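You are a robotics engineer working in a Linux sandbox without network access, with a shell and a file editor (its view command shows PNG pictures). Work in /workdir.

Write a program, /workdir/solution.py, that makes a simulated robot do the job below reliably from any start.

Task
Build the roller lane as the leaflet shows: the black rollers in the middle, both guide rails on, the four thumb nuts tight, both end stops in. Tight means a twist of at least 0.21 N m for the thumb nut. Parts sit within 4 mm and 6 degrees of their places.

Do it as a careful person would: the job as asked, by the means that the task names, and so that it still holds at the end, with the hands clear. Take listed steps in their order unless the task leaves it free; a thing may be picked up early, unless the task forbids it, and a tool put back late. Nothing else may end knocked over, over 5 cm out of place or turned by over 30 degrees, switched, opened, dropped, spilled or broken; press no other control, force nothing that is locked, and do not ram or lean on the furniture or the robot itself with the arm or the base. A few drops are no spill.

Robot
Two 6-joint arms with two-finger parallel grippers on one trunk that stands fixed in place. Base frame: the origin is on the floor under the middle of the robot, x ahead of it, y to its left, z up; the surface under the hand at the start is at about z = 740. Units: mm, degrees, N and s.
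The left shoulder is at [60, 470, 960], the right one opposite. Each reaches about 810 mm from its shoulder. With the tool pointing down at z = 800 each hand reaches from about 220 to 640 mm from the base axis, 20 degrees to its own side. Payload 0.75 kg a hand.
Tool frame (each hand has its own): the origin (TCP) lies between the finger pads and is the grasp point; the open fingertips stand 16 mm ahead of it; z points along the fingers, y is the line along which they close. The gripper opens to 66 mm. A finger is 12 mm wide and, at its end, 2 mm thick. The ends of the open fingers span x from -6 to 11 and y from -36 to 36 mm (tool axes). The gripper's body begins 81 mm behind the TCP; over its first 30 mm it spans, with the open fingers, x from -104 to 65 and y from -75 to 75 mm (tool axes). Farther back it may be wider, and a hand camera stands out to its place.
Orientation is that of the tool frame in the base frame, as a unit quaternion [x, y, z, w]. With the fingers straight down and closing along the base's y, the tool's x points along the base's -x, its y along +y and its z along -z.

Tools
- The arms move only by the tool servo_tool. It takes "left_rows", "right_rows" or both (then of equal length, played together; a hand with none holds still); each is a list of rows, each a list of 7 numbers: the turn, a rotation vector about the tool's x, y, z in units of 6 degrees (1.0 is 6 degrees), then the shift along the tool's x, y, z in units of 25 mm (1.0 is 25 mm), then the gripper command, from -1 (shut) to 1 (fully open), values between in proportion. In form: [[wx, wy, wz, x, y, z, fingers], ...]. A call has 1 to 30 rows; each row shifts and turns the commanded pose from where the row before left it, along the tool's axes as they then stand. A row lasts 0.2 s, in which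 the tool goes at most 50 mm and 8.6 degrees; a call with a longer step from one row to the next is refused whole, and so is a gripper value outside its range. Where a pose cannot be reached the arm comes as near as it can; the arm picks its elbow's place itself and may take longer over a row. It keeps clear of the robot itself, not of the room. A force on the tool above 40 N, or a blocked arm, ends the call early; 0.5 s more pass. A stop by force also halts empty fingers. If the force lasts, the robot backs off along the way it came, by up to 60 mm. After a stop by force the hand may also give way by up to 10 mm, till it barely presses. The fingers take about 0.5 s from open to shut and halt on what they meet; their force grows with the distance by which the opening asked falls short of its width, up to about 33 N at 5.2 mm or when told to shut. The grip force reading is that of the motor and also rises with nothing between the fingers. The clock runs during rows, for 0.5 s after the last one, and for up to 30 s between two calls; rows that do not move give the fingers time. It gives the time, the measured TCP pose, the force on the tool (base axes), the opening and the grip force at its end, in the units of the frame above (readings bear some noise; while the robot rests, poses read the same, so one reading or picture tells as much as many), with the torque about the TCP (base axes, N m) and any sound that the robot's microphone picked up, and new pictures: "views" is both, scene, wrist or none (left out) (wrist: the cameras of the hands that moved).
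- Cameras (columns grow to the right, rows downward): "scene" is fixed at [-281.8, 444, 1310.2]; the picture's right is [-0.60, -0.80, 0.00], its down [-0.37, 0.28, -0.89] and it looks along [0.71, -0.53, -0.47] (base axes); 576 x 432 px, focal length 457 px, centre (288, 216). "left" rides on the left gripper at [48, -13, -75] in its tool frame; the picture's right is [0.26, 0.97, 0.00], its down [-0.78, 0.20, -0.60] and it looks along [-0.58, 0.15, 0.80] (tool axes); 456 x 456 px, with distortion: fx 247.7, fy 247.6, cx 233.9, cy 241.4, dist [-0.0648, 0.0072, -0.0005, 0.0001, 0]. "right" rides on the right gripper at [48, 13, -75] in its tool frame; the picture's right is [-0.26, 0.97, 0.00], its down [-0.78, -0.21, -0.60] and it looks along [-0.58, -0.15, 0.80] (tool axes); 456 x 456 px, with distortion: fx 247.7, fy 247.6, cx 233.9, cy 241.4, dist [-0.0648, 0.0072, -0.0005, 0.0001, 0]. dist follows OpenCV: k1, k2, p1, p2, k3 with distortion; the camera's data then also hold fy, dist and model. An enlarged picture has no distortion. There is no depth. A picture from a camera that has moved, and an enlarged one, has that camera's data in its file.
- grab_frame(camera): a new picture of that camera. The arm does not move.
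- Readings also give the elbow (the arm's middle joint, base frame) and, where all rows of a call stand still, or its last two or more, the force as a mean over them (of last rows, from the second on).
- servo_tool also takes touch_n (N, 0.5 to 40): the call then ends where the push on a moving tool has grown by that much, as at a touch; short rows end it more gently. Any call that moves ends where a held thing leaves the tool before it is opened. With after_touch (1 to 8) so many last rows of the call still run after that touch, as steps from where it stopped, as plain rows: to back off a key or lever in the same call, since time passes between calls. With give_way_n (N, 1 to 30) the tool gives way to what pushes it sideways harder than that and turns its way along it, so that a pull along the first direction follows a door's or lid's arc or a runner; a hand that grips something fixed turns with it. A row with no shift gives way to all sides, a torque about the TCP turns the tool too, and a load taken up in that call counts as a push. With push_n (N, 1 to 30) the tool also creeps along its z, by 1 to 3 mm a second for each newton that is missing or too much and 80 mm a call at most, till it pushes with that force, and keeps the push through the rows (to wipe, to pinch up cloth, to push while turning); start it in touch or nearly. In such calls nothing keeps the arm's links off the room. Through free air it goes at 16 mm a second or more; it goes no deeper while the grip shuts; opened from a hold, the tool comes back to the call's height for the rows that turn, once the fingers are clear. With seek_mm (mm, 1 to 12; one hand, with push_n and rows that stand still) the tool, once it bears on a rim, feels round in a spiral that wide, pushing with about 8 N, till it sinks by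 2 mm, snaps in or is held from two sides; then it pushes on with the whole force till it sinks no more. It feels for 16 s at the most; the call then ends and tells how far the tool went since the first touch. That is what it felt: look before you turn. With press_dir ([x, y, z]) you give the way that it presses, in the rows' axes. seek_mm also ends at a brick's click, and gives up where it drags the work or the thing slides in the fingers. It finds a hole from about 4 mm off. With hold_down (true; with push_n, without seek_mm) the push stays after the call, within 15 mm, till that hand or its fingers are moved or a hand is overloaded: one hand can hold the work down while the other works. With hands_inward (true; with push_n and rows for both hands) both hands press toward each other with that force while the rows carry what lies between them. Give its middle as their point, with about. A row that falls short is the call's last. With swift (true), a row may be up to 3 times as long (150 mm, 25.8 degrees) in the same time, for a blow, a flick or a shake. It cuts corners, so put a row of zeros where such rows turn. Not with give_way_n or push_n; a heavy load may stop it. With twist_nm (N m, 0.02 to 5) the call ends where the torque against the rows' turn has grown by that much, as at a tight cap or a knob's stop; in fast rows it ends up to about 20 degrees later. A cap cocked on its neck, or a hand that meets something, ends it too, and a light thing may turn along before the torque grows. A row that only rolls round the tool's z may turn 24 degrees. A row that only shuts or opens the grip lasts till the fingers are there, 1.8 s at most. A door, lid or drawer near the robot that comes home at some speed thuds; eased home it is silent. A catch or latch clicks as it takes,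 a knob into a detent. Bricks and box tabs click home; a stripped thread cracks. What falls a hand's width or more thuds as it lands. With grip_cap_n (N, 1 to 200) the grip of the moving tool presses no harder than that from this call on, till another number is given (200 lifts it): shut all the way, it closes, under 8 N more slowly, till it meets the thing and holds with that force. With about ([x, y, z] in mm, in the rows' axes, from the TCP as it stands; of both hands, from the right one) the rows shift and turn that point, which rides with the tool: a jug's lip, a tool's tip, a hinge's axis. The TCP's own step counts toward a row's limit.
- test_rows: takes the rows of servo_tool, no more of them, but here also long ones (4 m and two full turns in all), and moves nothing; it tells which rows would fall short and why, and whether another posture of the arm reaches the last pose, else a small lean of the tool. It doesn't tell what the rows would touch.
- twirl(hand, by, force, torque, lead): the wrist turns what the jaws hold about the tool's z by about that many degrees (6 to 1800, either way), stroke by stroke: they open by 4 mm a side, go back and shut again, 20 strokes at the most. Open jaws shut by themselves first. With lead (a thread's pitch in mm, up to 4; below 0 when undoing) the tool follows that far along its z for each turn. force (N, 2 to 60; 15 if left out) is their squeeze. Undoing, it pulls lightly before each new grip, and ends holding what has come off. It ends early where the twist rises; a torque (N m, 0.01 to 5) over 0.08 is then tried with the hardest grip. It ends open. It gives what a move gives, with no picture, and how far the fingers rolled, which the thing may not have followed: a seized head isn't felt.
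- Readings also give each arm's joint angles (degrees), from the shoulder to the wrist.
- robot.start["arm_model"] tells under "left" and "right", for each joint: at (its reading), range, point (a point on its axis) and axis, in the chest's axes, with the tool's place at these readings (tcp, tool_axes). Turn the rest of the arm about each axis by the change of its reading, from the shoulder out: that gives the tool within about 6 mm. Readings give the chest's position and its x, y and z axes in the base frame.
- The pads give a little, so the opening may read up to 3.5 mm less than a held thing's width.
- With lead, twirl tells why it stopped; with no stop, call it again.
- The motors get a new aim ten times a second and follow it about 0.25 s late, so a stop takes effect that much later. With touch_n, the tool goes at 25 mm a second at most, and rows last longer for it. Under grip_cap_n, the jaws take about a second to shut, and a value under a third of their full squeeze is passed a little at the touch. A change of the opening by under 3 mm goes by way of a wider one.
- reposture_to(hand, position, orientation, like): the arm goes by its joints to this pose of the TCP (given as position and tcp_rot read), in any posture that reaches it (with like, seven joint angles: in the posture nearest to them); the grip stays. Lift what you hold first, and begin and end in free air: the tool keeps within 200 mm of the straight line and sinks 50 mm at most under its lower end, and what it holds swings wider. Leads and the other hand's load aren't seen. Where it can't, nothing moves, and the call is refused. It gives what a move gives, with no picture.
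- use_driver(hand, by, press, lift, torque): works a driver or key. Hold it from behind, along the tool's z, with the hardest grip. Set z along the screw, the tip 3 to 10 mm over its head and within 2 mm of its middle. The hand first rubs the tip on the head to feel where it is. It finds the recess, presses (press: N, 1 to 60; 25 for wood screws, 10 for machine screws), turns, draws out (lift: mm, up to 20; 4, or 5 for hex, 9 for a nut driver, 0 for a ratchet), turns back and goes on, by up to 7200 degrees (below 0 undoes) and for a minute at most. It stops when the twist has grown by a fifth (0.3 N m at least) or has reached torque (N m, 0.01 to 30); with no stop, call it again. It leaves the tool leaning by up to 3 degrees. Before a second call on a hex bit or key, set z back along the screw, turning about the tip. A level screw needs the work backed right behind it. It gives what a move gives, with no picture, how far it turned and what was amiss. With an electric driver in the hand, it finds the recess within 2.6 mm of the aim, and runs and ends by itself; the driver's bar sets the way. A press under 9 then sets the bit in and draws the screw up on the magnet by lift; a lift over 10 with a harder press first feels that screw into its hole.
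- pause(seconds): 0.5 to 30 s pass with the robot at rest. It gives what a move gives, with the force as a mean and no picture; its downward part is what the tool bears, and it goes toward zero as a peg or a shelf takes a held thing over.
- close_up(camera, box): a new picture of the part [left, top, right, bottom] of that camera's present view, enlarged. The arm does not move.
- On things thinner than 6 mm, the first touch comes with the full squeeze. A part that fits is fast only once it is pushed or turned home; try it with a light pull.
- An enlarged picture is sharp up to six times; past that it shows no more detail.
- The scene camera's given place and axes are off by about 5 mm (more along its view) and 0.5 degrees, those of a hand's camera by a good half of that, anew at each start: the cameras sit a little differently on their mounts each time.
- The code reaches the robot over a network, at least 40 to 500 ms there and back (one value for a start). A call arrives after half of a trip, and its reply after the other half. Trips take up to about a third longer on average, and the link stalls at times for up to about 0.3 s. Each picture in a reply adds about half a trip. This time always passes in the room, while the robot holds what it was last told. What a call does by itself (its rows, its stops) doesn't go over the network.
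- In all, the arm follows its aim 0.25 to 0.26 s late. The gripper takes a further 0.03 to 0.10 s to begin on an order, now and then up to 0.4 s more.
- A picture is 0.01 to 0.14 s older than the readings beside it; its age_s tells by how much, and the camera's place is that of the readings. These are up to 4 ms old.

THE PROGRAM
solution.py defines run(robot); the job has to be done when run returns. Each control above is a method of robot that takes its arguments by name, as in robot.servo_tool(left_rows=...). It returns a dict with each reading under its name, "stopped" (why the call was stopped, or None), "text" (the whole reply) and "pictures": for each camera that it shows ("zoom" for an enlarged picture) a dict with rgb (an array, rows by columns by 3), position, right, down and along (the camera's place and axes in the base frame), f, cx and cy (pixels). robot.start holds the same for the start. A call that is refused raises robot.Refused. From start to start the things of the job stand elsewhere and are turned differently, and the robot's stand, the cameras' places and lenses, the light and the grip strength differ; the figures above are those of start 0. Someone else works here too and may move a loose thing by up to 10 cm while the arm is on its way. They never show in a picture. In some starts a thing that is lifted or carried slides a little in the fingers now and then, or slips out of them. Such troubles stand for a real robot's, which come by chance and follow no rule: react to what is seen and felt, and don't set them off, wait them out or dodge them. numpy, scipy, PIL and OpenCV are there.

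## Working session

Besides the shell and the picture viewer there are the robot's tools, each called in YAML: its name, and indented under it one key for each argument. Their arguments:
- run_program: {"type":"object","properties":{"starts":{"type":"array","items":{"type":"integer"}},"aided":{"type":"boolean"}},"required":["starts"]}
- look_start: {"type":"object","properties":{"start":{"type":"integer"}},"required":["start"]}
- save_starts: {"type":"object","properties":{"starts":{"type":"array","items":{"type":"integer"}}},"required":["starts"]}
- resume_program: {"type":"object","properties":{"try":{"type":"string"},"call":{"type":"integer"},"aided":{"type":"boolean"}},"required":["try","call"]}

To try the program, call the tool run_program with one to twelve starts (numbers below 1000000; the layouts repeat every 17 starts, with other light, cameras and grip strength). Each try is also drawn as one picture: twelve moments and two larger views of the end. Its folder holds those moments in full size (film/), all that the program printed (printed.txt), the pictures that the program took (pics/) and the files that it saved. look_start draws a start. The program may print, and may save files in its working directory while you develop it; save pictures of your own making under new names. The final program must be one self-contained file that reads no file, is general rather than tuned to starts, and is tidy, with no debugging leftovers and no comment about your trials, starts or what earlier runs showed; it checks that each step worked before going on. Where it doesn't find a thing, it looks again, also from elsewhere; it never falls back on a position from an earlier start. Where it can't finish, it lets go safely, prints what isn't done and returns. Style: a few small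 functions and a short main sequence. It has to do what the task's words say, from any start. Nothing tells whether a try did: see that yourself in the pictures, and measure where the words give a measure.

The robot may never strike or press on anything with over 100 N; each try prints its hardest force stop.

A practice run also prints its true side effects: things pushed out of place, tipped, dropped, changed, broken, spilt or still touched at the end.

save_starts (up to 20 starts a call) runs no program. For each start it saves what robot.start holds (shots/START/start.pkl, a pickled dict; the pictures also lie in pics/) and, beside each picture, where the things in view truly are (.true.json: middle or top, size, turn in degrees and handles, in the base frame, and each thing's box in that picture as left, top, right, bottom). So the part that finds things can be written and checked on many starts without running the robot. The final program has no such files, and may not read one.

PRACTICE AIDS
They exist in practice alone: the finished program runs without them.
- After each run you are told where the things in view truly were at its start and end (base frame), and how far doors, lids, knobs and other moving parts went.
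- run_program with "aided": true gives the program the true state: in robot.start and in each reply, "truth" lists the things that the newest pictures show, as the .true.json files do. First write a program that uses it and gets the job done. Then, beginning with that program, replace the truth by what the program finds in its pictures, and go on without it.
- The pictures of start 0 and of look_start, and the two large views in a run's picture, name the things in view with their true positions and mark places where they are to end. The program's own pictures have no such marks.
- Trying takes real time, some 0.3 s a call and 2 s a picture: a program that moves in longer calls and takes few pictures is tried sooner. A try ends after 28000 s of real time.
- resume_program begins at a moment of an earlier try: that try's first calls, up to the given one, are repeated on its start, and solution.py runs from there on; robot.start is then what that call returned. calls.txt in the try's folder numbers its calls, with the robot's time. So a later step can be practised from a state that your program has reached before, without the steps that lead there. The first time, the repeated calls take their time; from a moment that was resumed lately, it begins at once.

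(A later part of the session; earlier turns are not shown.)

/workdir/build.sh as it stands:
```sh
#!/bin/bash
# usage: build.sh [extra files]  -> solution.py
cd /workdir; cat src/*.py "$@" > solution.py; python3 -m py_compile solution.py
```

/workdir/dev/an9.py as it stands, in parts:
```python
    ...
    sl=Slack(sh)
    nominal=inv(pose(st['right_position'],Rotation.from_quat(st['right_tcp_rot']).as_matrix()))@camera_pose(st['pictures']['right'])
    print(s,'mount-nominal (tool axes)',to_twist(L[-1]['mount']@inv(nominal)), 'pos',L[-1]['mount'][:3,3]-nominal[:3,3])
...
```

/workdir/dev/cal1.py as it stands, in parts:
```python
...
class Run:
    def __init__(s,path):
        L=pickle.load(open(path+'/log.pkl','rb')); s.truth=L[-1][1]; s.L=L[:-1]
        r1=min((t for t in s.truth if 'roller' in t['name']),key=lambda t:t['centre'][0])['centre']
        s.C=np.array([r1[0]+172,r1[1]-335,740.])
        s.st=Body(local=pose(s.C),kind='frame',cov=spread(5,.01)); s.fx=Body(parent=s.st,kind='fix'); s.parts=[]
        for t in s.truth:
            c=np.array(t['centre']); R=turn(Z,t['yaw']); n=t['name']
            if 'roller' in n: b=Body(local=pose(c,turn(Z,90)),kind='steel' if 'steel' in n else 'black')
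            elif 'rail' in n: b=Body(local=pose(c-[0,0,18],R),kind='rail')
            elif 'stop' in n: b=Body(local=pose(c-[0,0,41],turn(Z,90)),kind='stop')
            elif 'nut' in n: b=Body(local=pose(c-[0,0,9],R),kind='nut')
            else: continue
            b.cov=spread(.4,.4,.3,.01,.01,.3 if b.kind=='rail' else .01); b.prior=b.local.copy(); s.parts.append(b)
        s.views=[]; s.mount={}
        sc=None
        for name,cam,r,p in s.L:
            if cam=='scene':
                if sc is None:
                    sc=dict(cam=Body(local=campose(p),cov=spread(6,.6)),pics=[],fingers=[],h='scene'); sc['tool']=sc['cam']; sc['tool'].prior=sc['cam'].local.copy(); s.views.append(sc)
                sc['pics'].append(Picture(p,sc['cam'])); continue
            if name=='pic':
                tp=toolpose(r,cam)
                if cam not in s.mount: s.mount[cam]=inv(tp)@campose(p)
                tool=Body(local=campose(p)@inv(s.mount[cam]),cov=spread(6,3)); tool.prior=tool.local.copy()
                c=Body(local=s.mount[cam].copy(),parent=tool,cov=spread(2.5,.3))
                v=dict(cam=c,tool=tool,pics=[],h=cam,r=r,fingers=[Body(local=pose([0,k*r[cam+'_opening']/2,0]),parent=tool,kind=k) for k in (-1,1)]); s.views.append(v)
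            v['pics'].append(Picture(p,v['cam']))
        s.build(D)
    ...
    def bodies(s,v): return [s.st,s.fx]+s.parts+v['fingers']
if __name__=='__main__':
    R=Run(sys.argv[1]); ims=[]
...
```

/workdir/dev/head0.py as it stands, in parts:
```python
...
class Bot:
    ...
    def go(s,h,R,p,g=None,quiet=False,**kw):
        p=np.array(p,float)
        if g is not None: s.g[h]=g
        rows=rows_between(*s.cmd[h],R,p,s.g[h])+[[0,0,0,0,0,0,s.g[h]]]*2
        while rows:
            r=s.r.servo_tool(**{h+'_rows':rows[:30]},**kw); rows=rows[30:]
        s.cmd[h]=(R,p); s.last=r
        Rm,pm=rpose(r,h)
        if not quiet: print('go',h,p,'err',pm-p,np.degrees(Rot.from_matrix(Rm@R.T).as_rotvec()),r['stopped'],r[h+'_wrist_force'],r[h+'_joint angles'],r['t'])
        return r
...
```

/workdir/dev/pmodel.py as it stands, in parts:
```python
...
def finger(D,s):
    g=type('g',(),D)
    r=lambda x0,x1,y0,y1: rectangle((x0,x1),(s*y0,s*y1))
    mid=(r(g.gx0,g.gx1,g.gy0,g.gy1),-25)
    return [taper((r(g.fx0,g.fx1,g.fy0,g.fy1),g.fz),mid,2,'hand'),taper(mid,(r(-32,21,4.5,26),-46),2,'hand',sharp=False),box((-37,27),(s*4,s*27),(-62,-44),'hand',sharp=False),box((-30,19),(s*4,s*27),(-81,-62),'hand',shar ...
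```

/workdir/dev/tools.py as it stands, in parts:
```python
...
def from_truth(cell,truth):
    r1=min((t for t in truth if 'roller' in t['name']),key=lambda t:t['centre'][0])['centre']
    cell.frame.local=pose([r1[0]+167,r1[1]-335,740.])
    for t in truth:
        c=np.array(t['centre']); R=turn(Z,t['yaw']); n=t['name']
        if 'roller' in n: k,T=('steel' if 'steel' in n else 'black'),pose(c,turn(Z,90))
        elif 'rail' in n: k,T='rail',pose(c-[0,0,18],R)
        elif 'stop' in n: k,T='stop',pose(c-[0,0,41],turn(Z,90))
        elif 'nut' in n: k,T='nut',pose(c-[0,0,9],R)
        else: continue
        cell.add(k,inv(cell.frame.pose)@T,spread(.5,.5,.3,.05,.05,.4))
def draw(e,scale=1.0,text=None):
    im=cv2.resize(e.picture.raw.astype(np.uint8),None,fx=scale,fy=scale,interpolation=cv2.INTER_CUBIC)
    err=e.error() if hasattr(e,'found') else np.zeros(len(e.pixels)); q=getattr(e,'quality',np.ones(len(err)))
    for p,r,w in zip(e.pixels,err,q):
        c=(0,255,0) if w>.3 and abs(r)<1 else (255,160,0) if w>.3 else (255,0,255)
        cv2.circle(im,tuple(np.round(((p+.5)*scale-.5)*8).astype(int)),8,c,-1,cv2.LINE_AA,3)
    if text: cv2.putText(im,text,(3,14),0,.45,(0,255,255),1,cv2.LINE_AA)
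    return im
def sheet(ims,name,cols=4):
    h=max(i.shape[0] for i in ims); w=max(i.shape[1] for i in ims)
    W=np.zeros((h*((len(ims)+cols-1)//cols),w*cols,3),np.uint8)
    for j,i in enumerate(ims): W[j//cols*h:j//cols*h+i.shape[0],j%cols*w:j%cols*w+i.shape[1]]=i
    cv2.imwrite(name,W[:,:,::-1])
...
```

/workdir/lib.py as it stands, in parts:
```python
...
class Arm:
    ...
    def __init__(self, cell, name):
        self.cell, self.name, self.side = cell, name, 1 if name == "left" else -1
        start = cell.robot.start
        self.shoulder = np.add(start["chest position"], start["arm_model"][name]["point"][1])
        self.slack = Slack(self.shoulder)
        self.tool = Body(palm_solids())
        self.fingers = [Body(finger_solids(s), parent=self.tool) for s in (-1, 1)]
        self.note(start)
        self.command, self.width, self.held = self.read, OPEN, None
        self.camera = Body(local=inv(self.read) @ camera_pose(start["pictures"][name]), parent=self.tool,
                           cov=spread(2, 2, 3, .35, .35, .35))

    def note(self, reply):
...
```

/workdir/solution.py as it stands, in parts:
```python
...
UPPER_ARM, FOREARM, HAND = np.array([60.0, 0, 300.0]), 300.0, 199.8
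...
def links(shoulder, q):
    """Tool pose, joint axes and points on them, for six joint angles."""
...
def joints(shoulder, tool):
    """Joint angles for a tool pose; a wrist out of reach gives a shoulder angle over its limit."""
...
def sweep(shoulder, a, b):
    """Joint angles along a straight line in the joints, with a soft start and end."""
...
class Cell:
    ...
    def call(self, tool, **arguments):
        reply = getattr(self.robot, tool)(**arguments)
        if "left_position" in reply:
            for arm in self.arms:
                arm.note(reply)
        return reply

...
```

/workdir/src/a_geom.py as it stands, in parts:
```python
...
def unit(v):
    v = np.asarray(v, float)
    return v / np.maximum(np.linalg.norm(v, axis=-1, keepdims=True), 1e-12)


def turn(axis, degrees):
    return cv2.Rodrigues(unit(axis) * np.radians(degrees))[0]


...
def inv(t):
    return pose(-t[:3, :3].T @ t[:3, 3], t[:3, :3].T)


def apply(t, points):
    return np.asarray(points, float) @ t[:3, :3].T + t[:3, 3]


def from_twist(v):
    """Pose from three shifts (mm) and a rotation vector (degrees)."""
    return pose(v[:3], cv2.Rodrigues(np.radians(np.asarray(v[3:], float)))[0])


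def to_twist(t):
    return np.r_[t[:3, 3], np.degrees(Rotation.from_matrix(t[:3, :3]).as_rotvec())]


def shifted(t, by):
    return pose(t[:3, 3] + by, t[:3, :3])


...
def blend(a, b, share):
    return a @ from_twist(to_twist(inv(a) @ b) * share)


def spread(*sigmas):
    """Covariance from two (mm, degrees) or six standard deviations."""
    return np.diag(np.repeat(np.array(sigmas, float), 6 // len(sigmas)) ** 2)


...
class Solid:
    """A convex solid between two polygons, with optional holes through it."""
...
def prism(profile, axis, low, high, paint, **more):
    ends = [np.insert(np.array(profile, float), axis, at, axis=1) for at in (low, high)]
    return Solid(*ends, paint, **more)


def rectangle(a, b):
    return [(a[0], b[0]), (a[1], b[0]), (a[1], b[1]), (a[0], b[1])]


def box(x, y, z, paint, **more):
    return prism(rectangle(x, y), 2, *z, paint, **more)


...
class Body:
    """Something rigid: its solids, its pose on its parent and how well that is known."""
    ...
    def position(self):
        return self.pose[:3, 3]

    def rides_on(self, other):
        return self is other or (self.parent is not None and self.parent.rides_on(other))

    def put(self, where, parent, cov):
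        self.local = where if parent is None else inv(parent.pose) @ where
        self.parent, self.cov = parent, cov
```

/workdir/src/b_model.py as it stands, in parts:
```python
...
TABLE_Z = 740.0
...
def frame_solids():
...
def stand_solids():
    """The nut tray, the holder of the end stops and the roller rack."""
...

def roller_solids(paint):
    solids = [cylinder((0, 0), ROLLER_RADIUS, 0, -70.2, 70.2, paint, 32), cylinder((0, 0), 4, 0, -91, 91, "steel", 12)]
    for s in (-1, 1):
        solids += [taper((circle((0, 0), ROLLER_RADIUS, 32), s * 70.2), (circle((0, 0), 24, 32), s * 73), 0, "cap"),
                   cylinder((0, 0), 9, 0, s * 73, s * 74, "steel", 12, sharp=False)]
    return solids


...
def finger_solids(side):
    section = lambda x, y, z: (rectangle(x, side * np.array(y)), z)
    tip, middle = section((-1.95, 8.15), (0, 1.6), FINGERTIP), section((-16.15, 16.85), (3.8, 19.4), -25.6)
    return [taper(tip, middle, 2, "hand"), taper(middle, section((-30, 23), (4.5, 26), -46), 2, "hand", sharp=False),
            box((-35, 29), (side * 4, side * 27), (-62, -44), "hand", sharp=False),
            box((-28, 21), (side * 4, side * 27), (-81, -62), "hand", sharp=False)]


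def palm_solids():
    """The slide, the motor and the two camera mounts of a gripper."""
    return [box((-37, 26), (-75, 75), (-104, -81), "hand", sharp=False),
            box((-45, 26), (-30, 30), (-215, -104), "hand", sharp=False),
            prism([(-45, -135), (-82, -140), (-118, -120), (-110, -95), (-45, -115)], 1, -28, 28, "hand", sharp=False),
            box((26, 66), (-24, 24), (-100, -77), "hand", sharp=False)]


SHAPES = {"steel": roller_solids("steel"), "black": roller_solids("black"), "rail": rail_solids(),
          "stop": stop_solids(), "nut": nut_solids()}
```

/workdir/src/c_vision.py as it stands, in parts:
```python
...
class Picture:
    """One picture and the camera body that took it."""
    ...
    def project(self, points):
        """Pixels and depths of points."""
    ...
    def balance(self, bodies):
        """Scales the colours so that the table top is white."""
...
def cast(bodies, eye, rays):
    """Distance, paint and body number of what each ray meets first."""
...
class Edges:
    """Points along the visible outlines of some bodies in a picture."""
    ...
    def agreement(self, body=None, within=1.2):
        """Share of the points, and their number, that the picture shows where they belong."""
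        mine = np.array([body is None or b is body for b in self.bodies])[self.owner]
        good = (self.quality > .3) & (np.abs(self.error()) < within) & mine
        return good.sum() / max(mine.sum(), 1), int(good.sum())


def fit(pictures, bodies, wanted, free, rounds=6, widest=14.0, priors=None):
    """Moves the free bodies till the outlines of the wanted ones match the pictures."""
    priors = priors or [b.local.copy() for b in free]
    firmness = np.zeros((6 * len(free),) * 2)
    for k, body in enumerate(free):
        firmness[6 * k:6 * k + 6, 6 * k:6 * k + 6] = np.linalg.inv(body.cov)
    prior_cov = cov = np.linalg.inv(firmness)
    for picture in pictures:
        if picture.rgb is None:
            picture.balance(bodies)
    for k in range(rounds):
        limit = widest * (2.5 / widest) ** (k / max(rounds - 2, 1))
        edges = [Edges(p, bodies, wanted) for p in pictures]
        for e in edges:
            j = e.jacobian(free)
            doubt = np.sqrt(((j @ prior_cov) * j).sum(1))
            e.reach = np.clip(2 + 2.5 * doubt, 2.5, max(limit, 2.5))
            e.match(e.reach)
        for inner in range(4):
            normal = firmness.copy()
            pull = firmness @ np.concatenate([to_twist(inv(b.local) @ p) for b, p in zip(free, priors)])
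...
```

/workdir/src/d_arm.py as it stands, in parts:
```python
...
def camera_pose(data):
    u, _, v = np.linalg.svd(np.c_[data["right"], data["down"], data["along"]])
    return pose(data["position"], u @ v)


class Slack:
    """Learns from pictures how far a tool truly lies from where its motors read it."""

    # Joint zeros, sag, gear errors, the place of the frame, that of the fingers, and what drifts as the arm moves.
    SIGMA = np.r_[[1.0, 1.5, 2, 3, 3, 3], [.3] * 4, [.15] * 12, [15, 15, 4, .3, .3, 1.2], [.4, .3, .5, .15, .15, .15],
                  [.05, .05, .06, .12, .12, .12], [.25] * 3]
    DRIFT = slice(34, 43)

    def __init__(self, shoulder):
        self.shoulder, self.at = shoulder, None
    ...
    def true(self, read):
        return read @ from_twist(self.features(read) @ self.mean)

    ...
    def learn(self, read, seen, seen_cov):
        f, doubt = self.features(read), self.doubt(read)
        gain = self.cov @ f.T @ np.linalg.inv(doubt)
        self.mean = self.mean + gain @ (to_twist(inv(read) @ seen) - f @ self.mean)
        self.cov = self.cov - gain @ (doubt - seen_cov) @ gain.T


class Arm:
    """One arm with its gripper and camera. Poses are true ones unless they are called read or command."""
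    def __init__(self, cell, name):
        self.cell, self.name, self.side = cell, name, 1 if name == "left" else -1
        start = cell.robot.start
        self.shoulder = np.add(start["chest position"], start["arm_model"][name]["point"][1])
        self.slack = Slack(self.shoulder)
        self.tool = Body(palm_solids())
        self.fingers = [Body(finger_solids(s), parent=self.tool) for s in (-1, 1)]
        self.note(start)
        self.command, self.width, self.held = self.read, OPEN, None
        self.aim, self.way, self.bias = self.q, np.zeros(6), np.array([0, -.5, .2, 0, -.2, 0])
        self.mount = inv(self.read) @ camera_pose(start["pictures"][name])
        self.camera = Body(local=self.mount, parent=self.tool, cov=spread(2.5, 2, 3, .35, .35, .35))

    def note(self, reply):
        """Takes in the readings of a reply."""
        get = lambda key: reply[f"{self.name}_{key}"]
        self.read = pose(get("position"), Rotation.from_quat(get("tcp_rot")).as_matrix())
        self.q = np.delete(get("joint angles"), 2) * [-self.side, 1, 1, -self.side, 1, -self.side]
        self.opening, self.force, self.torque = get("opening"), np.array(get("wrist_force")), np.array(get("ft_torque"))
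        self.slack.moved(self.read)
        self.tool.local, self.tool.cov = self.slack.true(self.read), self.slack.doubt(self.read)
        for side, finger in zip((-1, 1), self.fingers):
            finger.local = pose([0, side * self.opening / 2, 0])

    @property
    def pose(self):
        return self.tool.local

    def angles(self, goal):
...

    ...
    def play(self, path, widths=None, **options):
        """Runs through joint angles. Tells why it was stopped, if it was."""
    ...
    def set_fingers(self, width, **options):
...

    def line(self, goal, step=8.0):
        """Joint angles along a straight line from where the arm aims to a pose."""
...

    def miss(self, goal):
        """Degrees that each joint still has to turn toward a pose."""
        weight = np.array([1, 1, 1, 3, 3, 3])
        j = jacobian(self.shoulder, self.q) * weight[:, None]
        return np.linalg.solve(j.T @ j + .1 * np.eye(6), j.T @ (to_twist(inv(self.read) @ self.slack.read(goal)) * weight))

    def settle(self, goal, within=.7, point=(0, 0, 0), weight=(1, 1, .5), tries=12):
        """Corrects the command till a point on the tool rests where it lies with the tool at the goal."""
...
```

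```bash
cd /workdir && cat > src/e_cell.py <<'E'


# ---------------------------------------------------------------- the work place

class Cell:
    """The robot, and what it knows of the things on the table."""

    def __init__(self, robot):
        self.robot = robot
        self.frame = Body(frame_solids(), pose([520, 0, TABLE_Z]), cov=spread(15, 15, 3, .1, .1, 1.5))
        self.stands = Body(stand_solids(), parent=self.frame)
        self.bounds = Body(bound_solids(), parent=self.frame)
        self.parts = []
        self.arms = self.left, self.right = Arm(self, "left"), Arm(self, "right")
        self.scene_camera = Body(local=camera_pose(robot.start["pictures"]["scene"]), cov=spread(5, 5, 8, .5, .5, .5))

    def call(self, tool, **arguments):
        reply = getattr(self.robot, tool)(**arguments)
        if "left_position" in reply:
            for arm in self.arms:
                arm.note(reply)
        return reply

    def other(self, arm):
        return self.right if arm is self.left else self.left

    def add(self, kind, where, cov):
        self.parts.append(Body(SHAPES[kind], where, None, cov, kind))
        return self.parts[-1]

    def bodies(self):
        return [self.frame, self.stands] + self.parts + [b for arm in self.arms for b in arm.fingers + [arm.tool, arm.limbs]]

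    def picture(self, arm=None, around=None):
        """A picture from a hand's camera or the scene camera, enlarged around some points if they are given."""
        name, camera = (arm.name, arm.camera) if arm else ("scene", self.scene_camera)
        if around is not None:
            whole = Picture(self.robot.start["pictures"][name], camera)
            pixels = whole.project(around)[0]
            zoom = np.clip((whole.size / (np.ptp(pixels, axis=0) + 24)).min(), 1, 6)
            half = whole.size / zoom / 2
            middle = np.clip((pixels.min(0) + pixels.max(0)) / 2, half, whole.size - half)
            if zoom > 1.15:
                reply = self.call("close_up", camera=name, box=np.r_[middle - half, middle + half].round().astype(int).tolist())
                return Picture(reply["pictures"]["zoom"], camera)
        return Picture(self.call("grab_frame", camera=name)["pictures"][name], camera)

    def measure(self, pictures, parts=(), rounds=6, widest=14.0):
        """Fits the hands that matter and these parts to the pictures. Returns the matched edges."""
        parts = list(parts)
        arms = [a for a in self.arms if any(b.rides_on(a.tool) for b in [p.camera for p in pictures] + parts)]
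        free = [a.tool for a in arms] + parts + [self.scene_camera] * any(p.camera is self.scene_camera for p in pictures)
        wanted = [self.frame, self.stands] + parts + [p for p in self.parts if p.parent is self.frame and p not in parts]
        wanted += [f for a in arms for f in a.fingers if any(p.camera is not a.camera for p in pictures)]
        edges, covs = fit(pictures, self.bodies(), wanted, free, rounds, widest)
        for arm, cov in zip(arms, covs):
            arm.slack.learn(arm.read, arm.pose, cov)
        for body, cov in zip(free[len(arms):], covs[len(arms):]):
            body.cov = cov + spread(.2, .02)
        return edges

    def obstacles(self, arm, skip=()):
        """What an arm must keep clear of."""
        other = self.other(arm)
        things = [self.frame, self.stands, self.bounds, other.tool, other.limbs] + other.fingers + self.parts
        return Hull([(b.solids, b.pose) for b in things if b not in skip and not b.rides_on(arm.tool)])
E
cat >> src/a_geom.py <<'E'


def lattice(most):
    v = np.mgrid[-most:most + 1, -most:most + 1, -most:most + 1].reshape(3, -1).T
    return unit(v[(np.gcd.reduce(v, axis=1) == 1) & (v @ [100, 10, 1] > 0)])


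class Hull:
    """The corners of many convex solids, to tell how far they are from others at the least."""

    FINE, COARSE = lattice(2), lattice(1)

    def __init__(self, placed):
        corners = [apply(t, s.corners) for solids, t in placed for s in solids]
        self.corners, self.starts = np.vstack(corners), np.cumsum([0] + [len(c) for c in corners[:-1]])

    def extent(self, directions):
        along = self.corners @ directions.T
        return np.minimum.reduceat(along, self.starts), np.maximum.reduceat(along, self.starts)

    def distances(self, other, rotation):
        """For each of its solids, which are turned by about this rotation, the distance to the other hull."""
        across = np.cross((self.COARSE @ rotation.T)[:, None], np.eye(3)).reshape(-1, 3)
        directions = np.vstack([self.FINE, self.FINE @ rotation.T, unit(across[np.abs(across).max(1) > .1])])
        (low, high), (their_low, their_high) = self.extent(directions), other.extent(directions)
        return np.maximum(low[:, None] - their_high, their_low - high[:, None]).max(2).min(1)
E
python3 - <<'E'
p='/workdir/src/b_model.py'; s=open(p).read()
s=s.replace('''def roller_solids''','''def bound_solids():
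    """The table, and the room behind the frame where the leaflet stands."""
    return [box((-600, 600), (-900, 900), (-50, 0), "table"),
            prism([(125, 0), (500, 0), (500, 280), (210, 280)], 1, -330, 330, "table")]


def roller_solids''')
s=s.replace('''SHAPES = ''','''def limb_solids(shoulder, q):
    """The upper arm and the forearm."""
    _, axes, points = links(shoulder, q)
    solids = []
    for a, b in (points[1:3], points[2:4]):
        section = np.array(rectangle((-28, 28), (-33, 33))) @ [unit(np.cross(b - a, axes[1])), axes[1]]
        solids.append(Solid(a + section, b + section, "hand", sharp=False))
    return solids


FINGERS, PALM = [finger_solids(s) for s in (-1, 1)], palm_solids()
SHAPES = ''')
open(p,'w').write(s)
p='/workdir/src/d_arm.py'; s=open(p).read()
s=s.replace('''        self.tool = Body(palm_solids())
        self.fingers = [Body(finger_solids(s), parent=self.tool) for s in (-1, 1)]
''','''        self.tool, self.limbs = Body(PALM), Body()
        self.fingers = [Body(solids, parent=self.tool) for solids in FINGERS]
''')
s=s.replace('''        self.mount = inv(self.read) @ camera_pose(start["pictures"][name])
        self.camera = Body(local=self.mount, parent=self.tool, cov=spread(2.5, 2, 3, .35, .35, .35))
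''','''        self.camera = Body(local=inv(self.read) @ camera_pose(start["pictures"][name]), parent=self.tool,
                           cov=spread(2.5, 2, 3, .35, .35, .35))
''')
s=s.replace('''            finger.local = pose([0, side * self.opening / 2, 0])
''','''            finger.local = pose([0, side * self.opening / 2, 0])
        self.limbs.solids = limb_solids(self.shoulder, self.q)
''')
s=s.replace('''    def miss(self, goal):''','''    def strain(self, goal):
        """How near to its limits a pose takes the arm: 0 is easy, infinite is out of reach."""
        read = self.slack.read(goal, 1)
        q, far = joints(self.shoulder, read), np.linalg.norm(read[:3, 3] - HAND * read[:3, 2] - self.shoulder)
        room = np.array([(600 - far) / 25, (far - 200) / 60, (69.3 - q[1]) / 5, (110 - abs(q[3])) / 60, (q[4] - 12) / 20,
                         (121 - q[4]) / 15, (168 - abs(q[5])) / 30, (125 - abs(q[0])) / 20])
        return np.inf if room.min() < 0 else ((1 - room).clip(0) ** 2).sum()

    def clearance(self, goal, obstacles, width=None, load=None):
        """How far the arm, with the tool at a pose and a load in the fingers, is from touching anything."""
        half = (self.width if width is None else width) / 2
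        placed = [(PALM, goal), (limb_solids(self.shoulder, joints(self.shoulder, goal)), np.eye(4))]
        placed += [(solids, goal @ pose([0, s * half, 0])) for s, solids in zip((-1, 1), FINGERS)]
        placed += [(load.solids, goal @ load.local)] if load else []
        distances = Hull(placed).distances(obstacles, goal[:3, :3])
        return min(distances[:len(PALM) + 2].min() - 4, distances.min())

    def miss(self, goal):''')
open(p,'w').write(s)
p='/workdir/src/c_vision.py'; s=open(p).read()
s=s.replace('''    for picture in pictures:
        if picture.rgb is None:
            picture.balance(bodies)
    for k in range(rounds):''','''    sights = [[b for b in bodies if b is not p.camera.parent] for p in pictures]
    for picture, sight in zip(pictures, sights):
        if picture.rgb is None:
            picture.balance(sight)
    for k in range(rounds):''')
s=s.replace("edges = [Edges(p, bodies, wanted) for p in pictures]","edges = [Edges(p, sight, wanted) for p, sight in zip(pictures, sights)]")
open(p,'w').write(s)
E
cat > src/f_move.py <<'E'


# ---------------------------------------------------------------- finding a way

PAD = np.array([3.0, 0, 10])


class Trouble(Exception):
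    """A step did not work."""


def grip(point, lean):
    """Tool pose on a part: the pads at this point of it, closing along its y, the fingers leaning toward its x."""
    rotation = turn(Y, -lean) @ np.diag([-1.0, 1, -1])
    return pose(point - rotation @ PAD, rotation)


def way_out(tool):
    """The steepest direction in which a thing slides out from between the fingers."""
    return unit(Z - tool[:3, 1] * tool[2, 1])


def raised(arm, tool, by):
    """A pose higher up, drawn toward the shoulder as far as the reach demands."""
    inward = unit((arm.shoulder - tool[:3, 3]) * [1, 1, 0])
    poses = (shifted(tool, by * Z + back * inward) for back in (0, 10, 25, 50, -25, -60))
    return next((p for p in poses if arm.strain(p) < np.inf), None)


def travel(arm, goal, margin=18.0):
    """Takes an arm to a pose through free air, over what is in the way."""
    obstacles, here = arm.cell.obstacles(arm), arm.slack.true(links(arm.shoulder, arm.aim)[0])
    room = lambda tool: arm.clearance(tool, obstacles, load=arm.held)
    ends = [(p[:3, 3], room(p)) for p in (here, goal)]
    best = (-np.inf, None)
    for up, down in ((0, 0), (0, 40), (40, 0), (40, 40), (0, 90), (90, 0), (90, 40), (40, 90), (90, 90), (150, 150)):
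        a, b = raised(arm, here, up) if up else here, raised(arm, goal, down) if down else goal
        if a is None or b is None:
            continue
        corners = [arm.aim] + [arm.angles(a)] * (up > 0) + [arm.angles(b)] * (down > 0) + [arm.angles(goal)]
        path = [q for p, r in zip(corners, corners[1:]) for q in sweep(arm.shoulder, p, r)]
        worst = np.inf
        for tool in (arm.slack.true(links(arm.shoulder, q)[0]) for q in path):
            needed = min([margin] + [least - 3 + .15 * np.linalg.norm(tool[:3, 3] - p) for p, least in ends])
            worst = min(worst, room(tool) - needed)
            if worst < min(best[0], 0):
                break
        best = max(best, (worst, path), key=lambda b: b[0])
        if worst >= 0:
            break
    if best[0] < -margin / 2:
        raise Trouble(f"no free way for the {arm.name} arm")
    if arm.play(best[1]):
        raise Trouble(f"the {arm.name} arm met something on its way")


def park(arm):
    """Takes an arm to its own side, out of the other one's way."""
    travel(arm, pose(arm.shoulder + [290, -arm.side * 40, 20], turn(Z, -arm.side * 8) @ np.diag([-1.0, 1, -1])))


def viewpoint(arm, points, toward=None, near=220.0):
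    """A tool pose from which a hand's camera has a free view of these points, at best from that direction."""
    cell, middle, options = arm.cell, np.mean(points, axis=0), []
    for azimuth in range(0, 360, 20):
        for slope in (22, 35, 50, 65):
            rotation = turn(Z, azimuth) @ turn(Y, slope - 70) @ np.diag([-1.0, 1, -1])
            sight = rotation @ turn(Y, -20) @ Z
            for far in near * np.array([.8, 1, 1.3, 1.7, 2.2]):
                tool = pose(middle - far * sight - rotation @ arm.camera.local[:3, 3], rotation)
                wish = 0 if toward is None else 3 * (1 - abs(sight @ unit(toward)))
                options.append((abs(np.log(far / near)) * 1.5 + abs(slope - 40) / 60 + wish, tool))
    options.sort(key=lambda o: o[0])
    obstacles = cell.obstacles(arm)
    sight = [b for b in cell.bodies() if not b.rides_on(arm.tool) and b is not arm.limbs]
    best = (np.inf, None)
    for cost, tool in options:
        if cost > best[0]:
            break
        cost += arm.strain(tool)
        if cost < best[0]:
            eye = (tool @ arm.camera.local)[:3, 3]
            hidden = cast(sight, eye, unit(points - eye))[0] < np.linalg.norm(points - eye, axis=1) - 3
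            cost += 4 * hidden.mean()
            if cost < best[0] and arm.clearance(tool, obstacles, load=arm.held) > 35:
                best = (cost, tool)
    if best[1] is None:
        raise Trouble(f"the {arm.name} camera finds no place to look from")
    return best[1]
E
cat > dev/x_nut.py <<'E'
SHEET=[]
def show(edges,tag):
    for e in edges: SHEET.append(draw(e,text=tag+' %.2f %d'%e.agreement()))
def truth_of(cell,name,near,reply=None):
    T=[t for t in cell.last_truth if name in t['name']]
    if not T: return None
    t=min(T,key=lambda t:np.linalg.norm(np.array(t['centre'])-near)); return t['centre'],t['yaw'],t.get('tilt')
_call=Cell.call
def call(self,tool,**a):
    r=_call(self,tool,**a)
    if r.get('truth'): self.last_truth=r['truth']
    self.last=r
    if r.get('stopped'): print('   STOP',tool,r['stopped'])
    if 'sound' in r.get('text',''): print('   SOUND',[l for l in r['text'].split('\n') if 'sound' in l])
    return r
Cell.call=call
def calibrate(cell,arm):
    C=cell.frame.position; s=arm.side
    for k,(P,yaw,w) in enumerate((([-120,s*140,200],-s*20,66),([-40,s*190,180],-s*80,28))):
        T=pose(C+P,down(yaw,(10,-s*10))); travel(arm,T); arm.set_fingers(w); p=cell.picture(arm)
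        e,c=fit([p],cell.bodies(),arm.fingers,[arm.camera]); arm.camera.cov=c[0]+spread(.2,.05)
        e=cell.measure([p],rounds=8,widest=30); show(e,'cal')
    arm.set_fingers(66)
def best_grip(arm,grips,picks,places,width,part):
    obs=arm.cell.obstacles(arm,[part]); best=(np.inf,)
    for c0,G in grips:
        out=[]
        for seats in (picks,places):
            opts=sorted(((c+arm.strain(S@G)+arm.strain(shifted(S@G,30*Z)),i) for i,(c,S) in enumerate(seats)))
            out.append(next(((c,seats[i][1]) for c,i in opts if c<best[0] and arm.clearance(seats[i][1]@G,obs,width)>1.5),(np.inf,None)))
        if c0+out[0][0]+out[1][0]<best[0]: best=(c0+out[0][0]+out[1][0],G,out[0][1],out[1][1])
    return best
def pick(cell,arm,part,G,S,width):
    sym=inv(part.pose)@S; T=S@G; up=way_out(T)
    travel(arm,shifted(T,60*up))
    part.cov=spread(3,3,.5,.3,.3,2); before=part.position.copy()
    e=cell.measure([cell.picture(arm)],[part]); show(e,'pick'); print('pick look moved',part.position-before,e[0].agreement(part))
    T=part.pose@sym@G
    arm.play(arm.line(shifted(T,25*up)),width); arm.settle(shifted(T,25*up),1.2)
    arm.play(arm.line(T,4)); arm.settle(T,1.0); print('at grasp',to_twist(inv(T)@arm.pose))
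    arm.set_fingers(0); print('opening',arm.opening,cell.last[arm.name+'_finger_force'],'moved',to_twist(inv(T)@arm.pose))
    L=inv(arm.pose)@part.pose@sym; d=to_twist(G@L); d[[1,3,5]]=0
    part.local,part.parent,part.cov=inv(G)@from_twist(d),arm.tool,spread(2,.4,2,1.5,3,1); arm.held=part
    arm.play(arm.line(shifted(T,40*up),5)); print('lifted opening',arm.opening,'force',arm.force)
def inspect(cell,arm,part,pts,tag,helper=True):
    other=cell.other(arm); before=part.local.copy()
    if helper: travel(other,viewpoint(other,pts))
    P=[cell.picture(arm),cell.picture(other,pts),cell.picture(None,pts)]
    e=cell.measure(P,[part]); show(e,tag)
    print(tag,'in-hand change',to_twist(inv(before)@part.local),'sd',np.sqrt(np.diag(part.cov)),[x.agreement(part) for x in e],'\n   est',part.position,to_twist(part.pose)[3:],'truth',truth_of(cell,part.kind,part.position))
def descend(arm,T0,T1,n):
    for k in range(1,n+1):
        T=blend(T0,T1,k/n); m=arm.miss(blend(T0,T1,(k-1)/n)); 
        arm.play([arm.angles(T)])
        print('   down',np.round(T[2,3]-T1[2,3],1),'off',arm.pose[:3,3]-T[:3,3],'F',arm.force)
def run(robot):
    cell=Cell(robot); from_truth(cell,robot.start['truth']); C=cell.frame.position; F=cell.frame.pose
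    try:
        park(cell.right); calibrate(cell,cell.left); park(cell.left); calibrate(cell,cell.right)
        arm=cell.right
        rail=max((p for p in cell.parts if p.kind=='rail'),key=lambda p:p.position[0])
        grips=[(abs(x)/100+abs(l)/60,grip([x,0,19],l)) for x in (0,-30,-60) for l in (0,15,30,45)]
        flips=[pose(rotation=turn(Z,a)) for a in (0,180)]
        seat=F@pose([-90,0,60],turn(Z,90))
        c,G,S,Q=best_grip(arm,grips,[(0,rail.pose@f) for f in flips],[(0,seat@f) for f in flips],30,rail); print('rail plan',c,G[:3,3],G[:3,2])
        pick(cell,arm,rail,G,S,30)
        travel(arm,shifted(Q,27*Z)@inv(rail.local))
        pts=apply(Q,[[x,y,z] for x in (-165,165) for y in(-12,12) for z in (5,30)])
        inspect(cell,arm,rail,pts,'rail')
        T0=shifted(Q,23*Z)@inv(rail.local); print('settled',arm.settle(T0,.6),to_twist(inv(T0)@arm.pose))
        descend(arm,T0,shifted(Q,-3*Z)@inv(rail.local),9)
        inspect(cell,arm,rail,pts,'rail down',False)
        arm.set_fingers(30); arm.held=None; rail.put(Q,cell.frame,spread(1,1,1,.5,.5,.5)); arm.play(arm.line(shifted(arm.pose,50*Z))); arm.set_fingers(66)
        park(cell.left)
        nut=min((p for p in cell.parts if p.kind=='nut'),key=lambda p:p.position[2]*10-p.position[1])
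        spins=[pose(rotation=turn(Z,a)) for a in range(0,360,15)]; seat=F@pose([-90,-150,63.2])
        c,G,S,Q=best_grip(arm,[(0,grip([0,0,12.5],0))],[(0,nut.pose@f) for f in spins],[(i*.01,seat@f) for i,f in enumerate(spins)],44,nut); print('nut plan',c)
        pick(cell,arm,nut,G,S,44)
        travel(arm,shifted(Q,24*Z)@inv(nut.local))
        pts=apply(Q,[[x,y,z] for x in (-20,20) for y in(-20,20) for z in (0,45)])
        inspect(cell,arm,nut,pts,'nut')
        T0=shifted(Q,20*Z)@inv(nut.local); print('settled',arm.settle(T0,.5),to_twist(inv(T0)@arm.pose))
        descend(arm,T0,shifted(Q,10*Z)@inv(nut.local),5)
        inspect(cell,arm,nut,pts,'nut down',False)
        for k in range(4):
            r=cell.call('twirl',hand='right',by=720,lead=1.25); print(r['text'][:900] if k==0 else r['text'][:250]); print(arm.pose[:3,3]-C)
            p=cell.picture(cell.left,pts); SHEET.append(p.raw.astype(np.uint8)); print(truth_of(cell,'nut',seat[:3,3]))
    finally:
        sheet(SHEET,'sheet.png',5)
E
python3 - <<'E'
p='/workdir/dev/tools.py'; s=open(p).read()
s=s.replace("cell.add(k,inv(cell.frame.pose)@T,spread(.5,.5,.3,.05,.05,.4))","b=cell.add(k,T,spread(.5,.5,.3,.05,.05,.4))\n        if k not in ('nut','rail'): b.put(T,cell.frame,b.cov)")
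open(p,'w').write(s)
E
cat > dev/fake.py <<'E'
# kinematic stand-in robot, for catching plain errors before a real run
import sys,pickle,json,numpy as np,importlib.util,os
spec=importlib.util.spec_from_file_location('sol','/workdir/solution.py'); S=importlib.util.module_from_spec(spec); spec.loader.exec_module(S)
class Fake:
    class Refused(Exception): pass
    def __init__(s,n):
        s.start=pickle.load(open(f'/workdir/shots/{n}/start.pkl','rb')); T={}
        for c in ('scene','left','right'):
            for t in json.load(open(f'/workdir/shots/{n}/pics/000_{c}.true.json'))['things']: T[(t['name'],tuple(t['centre']))]=t
        s.start['truth']=list(T.values()); s.n=0
        s.T={h:S.pose(s.start[h+'_position'],S.Rotation.from_quat(s.start[h+'_tcp_rot']).as_matrix()) for h in('left','right')}; s.op={'left':66,'right':66}
    def reply(s):
        r={'stopped':None,'text':'','truth':s.start['truth']}; s.n+=1
        for h,sg in(('left',1),('right',-1)):
            q=S.joints(np.array([60,470.*sg,960]),s.T[h])*[-sg,1,1,-sg,1,-sg]
            r.update({h+'_position':s.T[h][:3,3].copy(),h+'_tcp_rot':S.Rotation.from_matrix(s.T[h][:3,:3]).as_quat(),h+'_joint angles':np.insert(q,2,0),h+'_opening':s.op[h],h+'_wrist_force':[0,0,0],h+'_ft_torque':[0,0,0],h+'_finger_force':0})
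        return r
    def servo_tool(s,**a):
        for h in('left','right'):
            R=a.get(h+'_rows',[]); assert len(R)<=30
            for r in R:
                assert np.linalg.norm(r[:3])*6<=8.6 and np.linalg.norm(r[3:6])*25<=50,r
                s.T[h]=s.T[h]@S.from_twist(np.r_[np.array(r[3:6])*25,np.array(r[:3])*6]); s.op[h]=33*(r[6]+1)
        return s.reply()
    def twirl(s,**a): return s.reply()
    pause=twirl
    def grab_frame(s,camera,**a):
        d=dict(s.start['pictures'][camera]); d['rgb']=np.full_like(d['rgb'],200); return {'stopped':None,'text':'','pictures':{camera:d,'zoom':d},'truth':s.start['truth']}
    close_up=grab_frame
if __name__=='__main__':
    os.makedirs('/tmp/fake',exist_ok=True); os.chdir('/tmp/fake')
    for n in sys.argv[1:]:
        f=Fake(int(n)); S.run(f); print('calls',f.n)
E
./build.sh dev/tools.py dev/x_nut.py; time python3 dev/fake.py 0 2>&1 | tail -30 | cut -c1-200
```

```text
rail down in-hand change [0. 0. 0. 0. 0. 0.] sd [2.02 0.49 2.02 1.5  3.   1.  ] [(np.float64(0.0), 0), (np.float64(0.0), 0), (np.float64(0.0), 0)] 
   est [403.8  -54.15 786.2 ] [-0.28  1.2  90.15] truth ([347.0, -10.0, 758.0], -93.0, 0)
nut plan 0.0
pick look moved [0. 0. 0.] (np.float64(0.0), 0)
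at grasp [-1.62  4.82  7.09 -0.94 -0.51  0.04]
opening 0.0 0 moved [-1.62  4.82  7.09 -0.94 -0.51  0.04]
lifted opening 0.0 force [0 0 0]
nut in-hand change [0. 0. 0. 0. 0. 0.] sd [2.01 0.45 2.01 1.5  3.   1.  ] [(np.float64(0.0), 0), (np.float64(0.0), 0), (np.float64(0.0), 0)] 
   est [ 402.41 -202.47  818.43] [-0.54  0.93 -0.39] truth ([350.0, -248.0, 749.0], 61.0, 0)
settled False [ 3.15 -2.93  8.88  0.69  1.11  0.42]
   down 8.0 off [-2.   -2.1  -8.92] F [0 0 0]
   down 6.0 off [-2.03 -2.13 -8.91] F [0 0 0]
   down 4.0 off [-2.06 -2.15 -8.91] F [0 0 0]
   down 2.0 off [-2.09 -2.18 -8.9 ] F [0 0 0]
   down 0.0 off [-2.12 -2.21 -8.9 ] F [0 0 0]
nut down in-hand change [0. 0. 0. 0. 0. 0.] sd [2.02 0.49 2.02 1.5  3.   1.  ] [(np.float64(0.0), 0), (np.float64(0.0), 0), (np.float64(0.0), 0)] 
   est [ 402.66 -202.29  804.37] [-0.45  0.8  -0.43] truth ([350.0, -248.0, 749.0], 61.0, 0)

[ -87.51 -152.21   79.63]
([350.0, -248.0, 749.0], 61.0, 0)

[ -87.51 -152.21   79.63]
([350.0, -248.0, 749.0], 61.0, 0)

[ -87.51 -152.21   79.63]
([350.0, -248.0, 749.0], 61.0, 0)

[ -87.51 -152.21   79.63]
([350.0, -248.0, 749.0], 61.0, 0)
calls 121
real	0m19.983s
user	0m25.147s
sys	0m0.380s
```

run_program:
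  starts: [0]
  aided: true

```text
start 0: the program ran to its end; ended at 357 s after 105 calls; force stops 0; side effects: track nut is still touched; picture: runs/011_start0/film.png
truly, at the start (base frame, mm): short steel roller middle [328.0, 285.0, 771.0], turned -180.0 degrees; short rubber roller middle [484.0, 285.0, 771.0], turned -180.0 degrees; short rubber roller middle [562.0, 285.0, 771.0], turned -180.0 degrees; short steel roller middle [406.0, 285.0, 771.0], turned -180.0 degrees; guide rail middle [264.0, -154.0, 758.0], turned -90.0 degrees; guide rail middle [347.0, -10.0, 758.0], turned -93.0 degrees; end stop middle [502.0, -390.0, 786.0], turned 0.0 degrees; end stop middle [558.0, -390.0, 786.0], turned 0.0 degrees; thumb nut middle [350.0, -248.0, 749.0], turned 61.0 degrees; thumb nut middle [345.0, -313.0, 755.0], turned -93.0 degrees; thumb nut middle [347.0, -362.0, 755.0], turned -176.0 degrees; thumb nut middle [289.0, -458.0, 749.0], turned -155.0 degrees
truly, at the end (base frame, mm): short steel roller middle [328.0, 285.0, 771.0], turned -180.0 degrees; short rubber roller middle [484.0, 285.0, 771.0], turned -180.0 degrees; short rubber roller middle [562.0, 285.0, 771.0], turned -180.0 degrees; short steel roller middle [406.0, 285.0, 771.0], turned -180.0 degrees; guide rail middle [264.0, -154.0, 758.0], turned -90.0 degrees; guide rail middle [456.0, -46.0, 752.0], turned -89.0 degrees; end stop middle [502.0, -390.0, 786.0], turned 0.0 degrees; end stop middle [558.0, -390.0, 786.0], turned 0.0 degrees; thumb nut middle [405.0, -200.0, 817.0], turned -71.0 degrees; thumb nut middle [345.0, -313.0, 755.0], turned -93.0 degrees; thumb nut middle [347.0, -362.0, 755.0], turned -176.0 degrees; thumb nut middle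 [289.0, -458.0, 749.0], turned -155.0 degrees; leaflet middle [783.0, 60.0, 873.0], turned -76.0 degrees
0.14 -0.23 -0.1 ]
   down 8.0 off [-0.17 -1.71  1.44] F [3.1 1.4 3.1]
   down 6.0 off [ 0.03 -1.31  2.64] F [-1.2 -1.2  2.3]
   down 4.0 off [-0.06 -1.4   3.44] F [-0.8 -0.9  4.7]
   down 2.0 off [ 0.26 -1.1   5.35] F [1.  1.4 9.1]
   down 0.0 off [ 0.17 -0.5   6.76] F [-1.7  0.9  8.8]
nut down in-hand change [-0.12  0.12  0.13  0.05  0.02 -0.04] sd [0.28 0.28 0.24 0.42 0.29 0.97] [(np.float64(0.3902439024390244), 16), (np.float64(0.7021276595744681), 33), (np.float64(0.0), 0)] 
   est [ 404.96 -200.    819.97] [ 0.19 -0.36 -0.31] truth ([406.0, -201.0, 825.0], -90.0, 1)
   STOP twirl the arm has no room for the strokes
t: 195.8
left_position: [322.6, -123.5, 886.8]
left_tcp_rot: [0.346, 0.843, -0.121, 0.394]
left_wrist_force: [-0.2, 0.4, 1.1]
left_ft_torque: [0.0, -0.01, 0.03]
left_opening: 66.2
left_finger_force: 0.1
left_joint angles: [73.6, 42.3, 0.0, 71.9, -50.5, 33.1, 64.3]
left_elbow: [129.5, 231.5, 1143.4]
right_position: [406.1, -204.2, 831.9]
right_tcp_rot: [0.814, 0.581, -0.009, 0.003]
right_wrist_force: [5.8, 4.2, 6.2]
right_ft_torque: [-0.12, 0.13, 0.04]
right_opening: 27.1
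right_finger_force: 16.7
right_joint angles: [37.7, 27.4, 0.0, 96.5, -0.3, 57.1, 146.7]
right_elbow: [209.2, -352.7, 1198.9]
chest position: [-0.2, -0.1, 960.0]
chest axes: [[1.0, 0.0, 0.0001], [0.0, 1.0, 0.0], [-0.0001, 0.0, 1.0]]
fingers rolled: 147.0
strokes: 5
stopped: the arm has no room for the strokes
[ -90.17 -151.32   93.39]
([405.0, -200.0, 821.0], 124.0, 0)
t: 278.8
left_position: [322.6, -123.8, 884.7]
left_tcp_rot: [0.347, 0.843, -0.12, 0.393]
left_wrist_force: [0.5, 0.5, -0.3]
left_mean force: [-0.17, 0.01, 0.06]
left_ft_torque: [-0.01, -0.02, -0.01]
left_opening: 66.2
left_finger_force: 0.1
left_joi
[ -91.33 -155.01   92.63]
([405.0, -200.0, 819.0], -59.0, 0)
   STOP twirl the grip shut on nothing
t: 354.9
left_position: [322.6, -123.7, 884.5]
left_tcp_rot: [0.347, 0.843, -0.12, 0.393]
left_wrist_force: [0.1, -0.6, 0.4]
left_mean force: [0.04, 0.03, 0.04]
left_ft_torque: [0.0, 0.01, 0.01]
left_opening: 66.2
left_finger_force: 0.0
left_joint an
[ -84.5  -149.88   75.82]
([405.0, -200.0, 817.0], -71.0, 0)
   STOP twirl the jaws are shut, and hold nothing
t: 357.1
left_position: [322.6, -123.7, 884.5]
left_tcp_rot: [0.347, 0.843, -0.12, 0.393]
left_wrist_force: [-0.6, -1.1, 1.1]
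left_mean force: [-0.1, 0.3, 0.17]
left_ft_torque: [0.01, 0.0, 0.01]
left_opening: 66.2
left_finger_force: 0.1
left_joint an
[ -84.51 -149.68   75.81]
([405.0, -200.0, 817.0], -71.0, 0)
```

```bash
cd /workdir && head -42 runs/011_start0/printed.txt | cut -c1-230 | sed 's/np.float64//g'; grep -n -E "rolled|strokes|stopped" runs/011_start0/printed.txt; cat runs/011_start0/calls.txt | tail -12 | cut -c1-150
```

```text
rail plan 0.0 [ 3.  0. 29.] [ 0.  0. -1.]
pick look moved [0.08 0.17 0.56] ((1.0), 161)
at grasp [ 0.16 -0.34  0.64  0.32  0.07  0.04]
opening 5.5 32.6 moved [ 0.06 -0.34  0.64  0.32  0.07  0.04]
lifted opening 5.5 force [-0.1  0.2 -6.1]
rail in-hand change [ 0.23  0.02 -0.18  0.06 -0.25 -0.11] sd [0.42 0.22 0.29 0.46 0.14 0.11] [((1.0), 91), ((0.8580246913580247), 139), ((0.9851851851851852), 133)] 
   est [403.69 -50.71 821.43] [-0.11  0.11 90.04] truth ([404.0, -51.0, 839.0], -90.0, 0)
settled True [ 0.49  0.21 -0.34 -0.1   0.22  0.03]
   down 23.1 off [0.53 1.2  3.29] F [3.  4.5 0.3]
   down 20.2 off [0.63 1.3  5.97] F [-0.3  0.1  1.3]
   down 17.3 off [1.45 2.09 8.69] F [1.3 2.1 1.1]
   down 14.4 off [1.56 2.5  9.37] F [0.5 0.5 2.2]
   down 11.6 off [ 1.77  2.6  12.16] F [0.  1.  9.9]
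   down 8.7 off [ 2.06  2.89 15.06] F [-0.3 -0.7 12.1]
   down 5.8 off [ 2.7   3.49 17.87] F [ 3.9  4.3 15.6]
   down 2.9 off [ 3.51  4.47 20.68] F [ 3.4  3.3 17. ]
   down 0.0 off [ 4.12  5.26 23.69] F [ 2.5  3.2 19.5]
rail down in-hand change [-0.35  0.25  0.16  0.55  0.71  0.05] sd [0.38 0.22 0.27 0.36 0.11 0.09] [((0.9891304347826086), 91), ((0.9), 153), ((1.0), 119)] 
   est [408.94 -45.09 820.7 ] [-0.21 -0.68 90.22] truth ([409.0, -45.0, 838.0], -90.0, 0)
nut plan 0.0
pick look moved [ 0.11 -0.17 -0.1 ] ((0.7435897435897436), 29)
at grasp [-0.71 -0.06  0.78  0.05  0.13  0.25]
opening 26.8 32.6 moved [-1.27  0.57  0.88 -0.01 -0.09  0.25]
lifted opening 26.8 force [-0.8 -1.7 -6.1]
nut in-hand change [-0.64  0.42  0.59 -1.15 -0.51 -0.01] sd [0.31 0.3  0.25 0.59 0.41 0.98] [((0.4418604651162791), 19), ((0.6666666666666666), 34), ((0.0), 0)] 
   est [ 403.28 -199.91  823.75] [-1.35 -0.66  0.1 ] truth ([404.0, -200.0, 832.0], -90.0, 0)
settled True [-0.23 -0.11 -0.38 -0.14 -0.23 -0.1 ]
   down 8.0 off [-0.17 -1.71  1.44] F [3.1 1.4 3.1]
   down 6.0 off [ 0.03 -1.31  2.64] F [-1.2 -1.2  2.3]
   down 4.0 off [-0.06 -1.4   3.44] F [-0.8 -0.9  4.7]
   down 2.0 off [ 0.26 -1.1   5.35] F [1.  1.4 9.1]
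   down 0.0 off [ 0.17 -0.5   6.76] F [-1.7  0.9  8.8]
nut down in-hand change [-0.12  0.12  0.13  0.05  0.02 -0.04] sd [0.28 0.28 0.24 0.42 0.29 0.97] [((0.3902439024390244), 16), ((0.7021276595744681), 33), ((0.0), 0)] 
   est [ 404.96 -200.    819.97] [ 0.19 -0.36 -0.31] truth ([406.0, -201.0, 825.0], -90.0, 1)
   STOP twirl the arm has no room for the strokes
t: 195.8
left_position: [322.6, -123.5, 886.8]
left_tcp_rot: [0.346, 0.843, -0.121, 0.394]
left_wrist_force: [-0.2, 0.4, 1.1]
left_ft_torque: [0.0, -0.01, 0.03]
left_opening: 66.2
left_finger_force: 0.1
35:   STOP twirl the arm has no room for the strokes
55:fingers rolled: 147.0
56:strokes: 5
57:stopped: the arm has no room for the strokes
94 153.9 s servo_tool
95 154.0 s grab_frame
96 154.1 s close_up
97 154.3 s close_up
98 195.8 s twirl
99 195.9 s close_up
100 278.8 s twirl
101 278.9 s close_up
102 354.9 s twirl
103 355.0 s close_up
104 357.1 s twirl
105 357.2 s close_up
```

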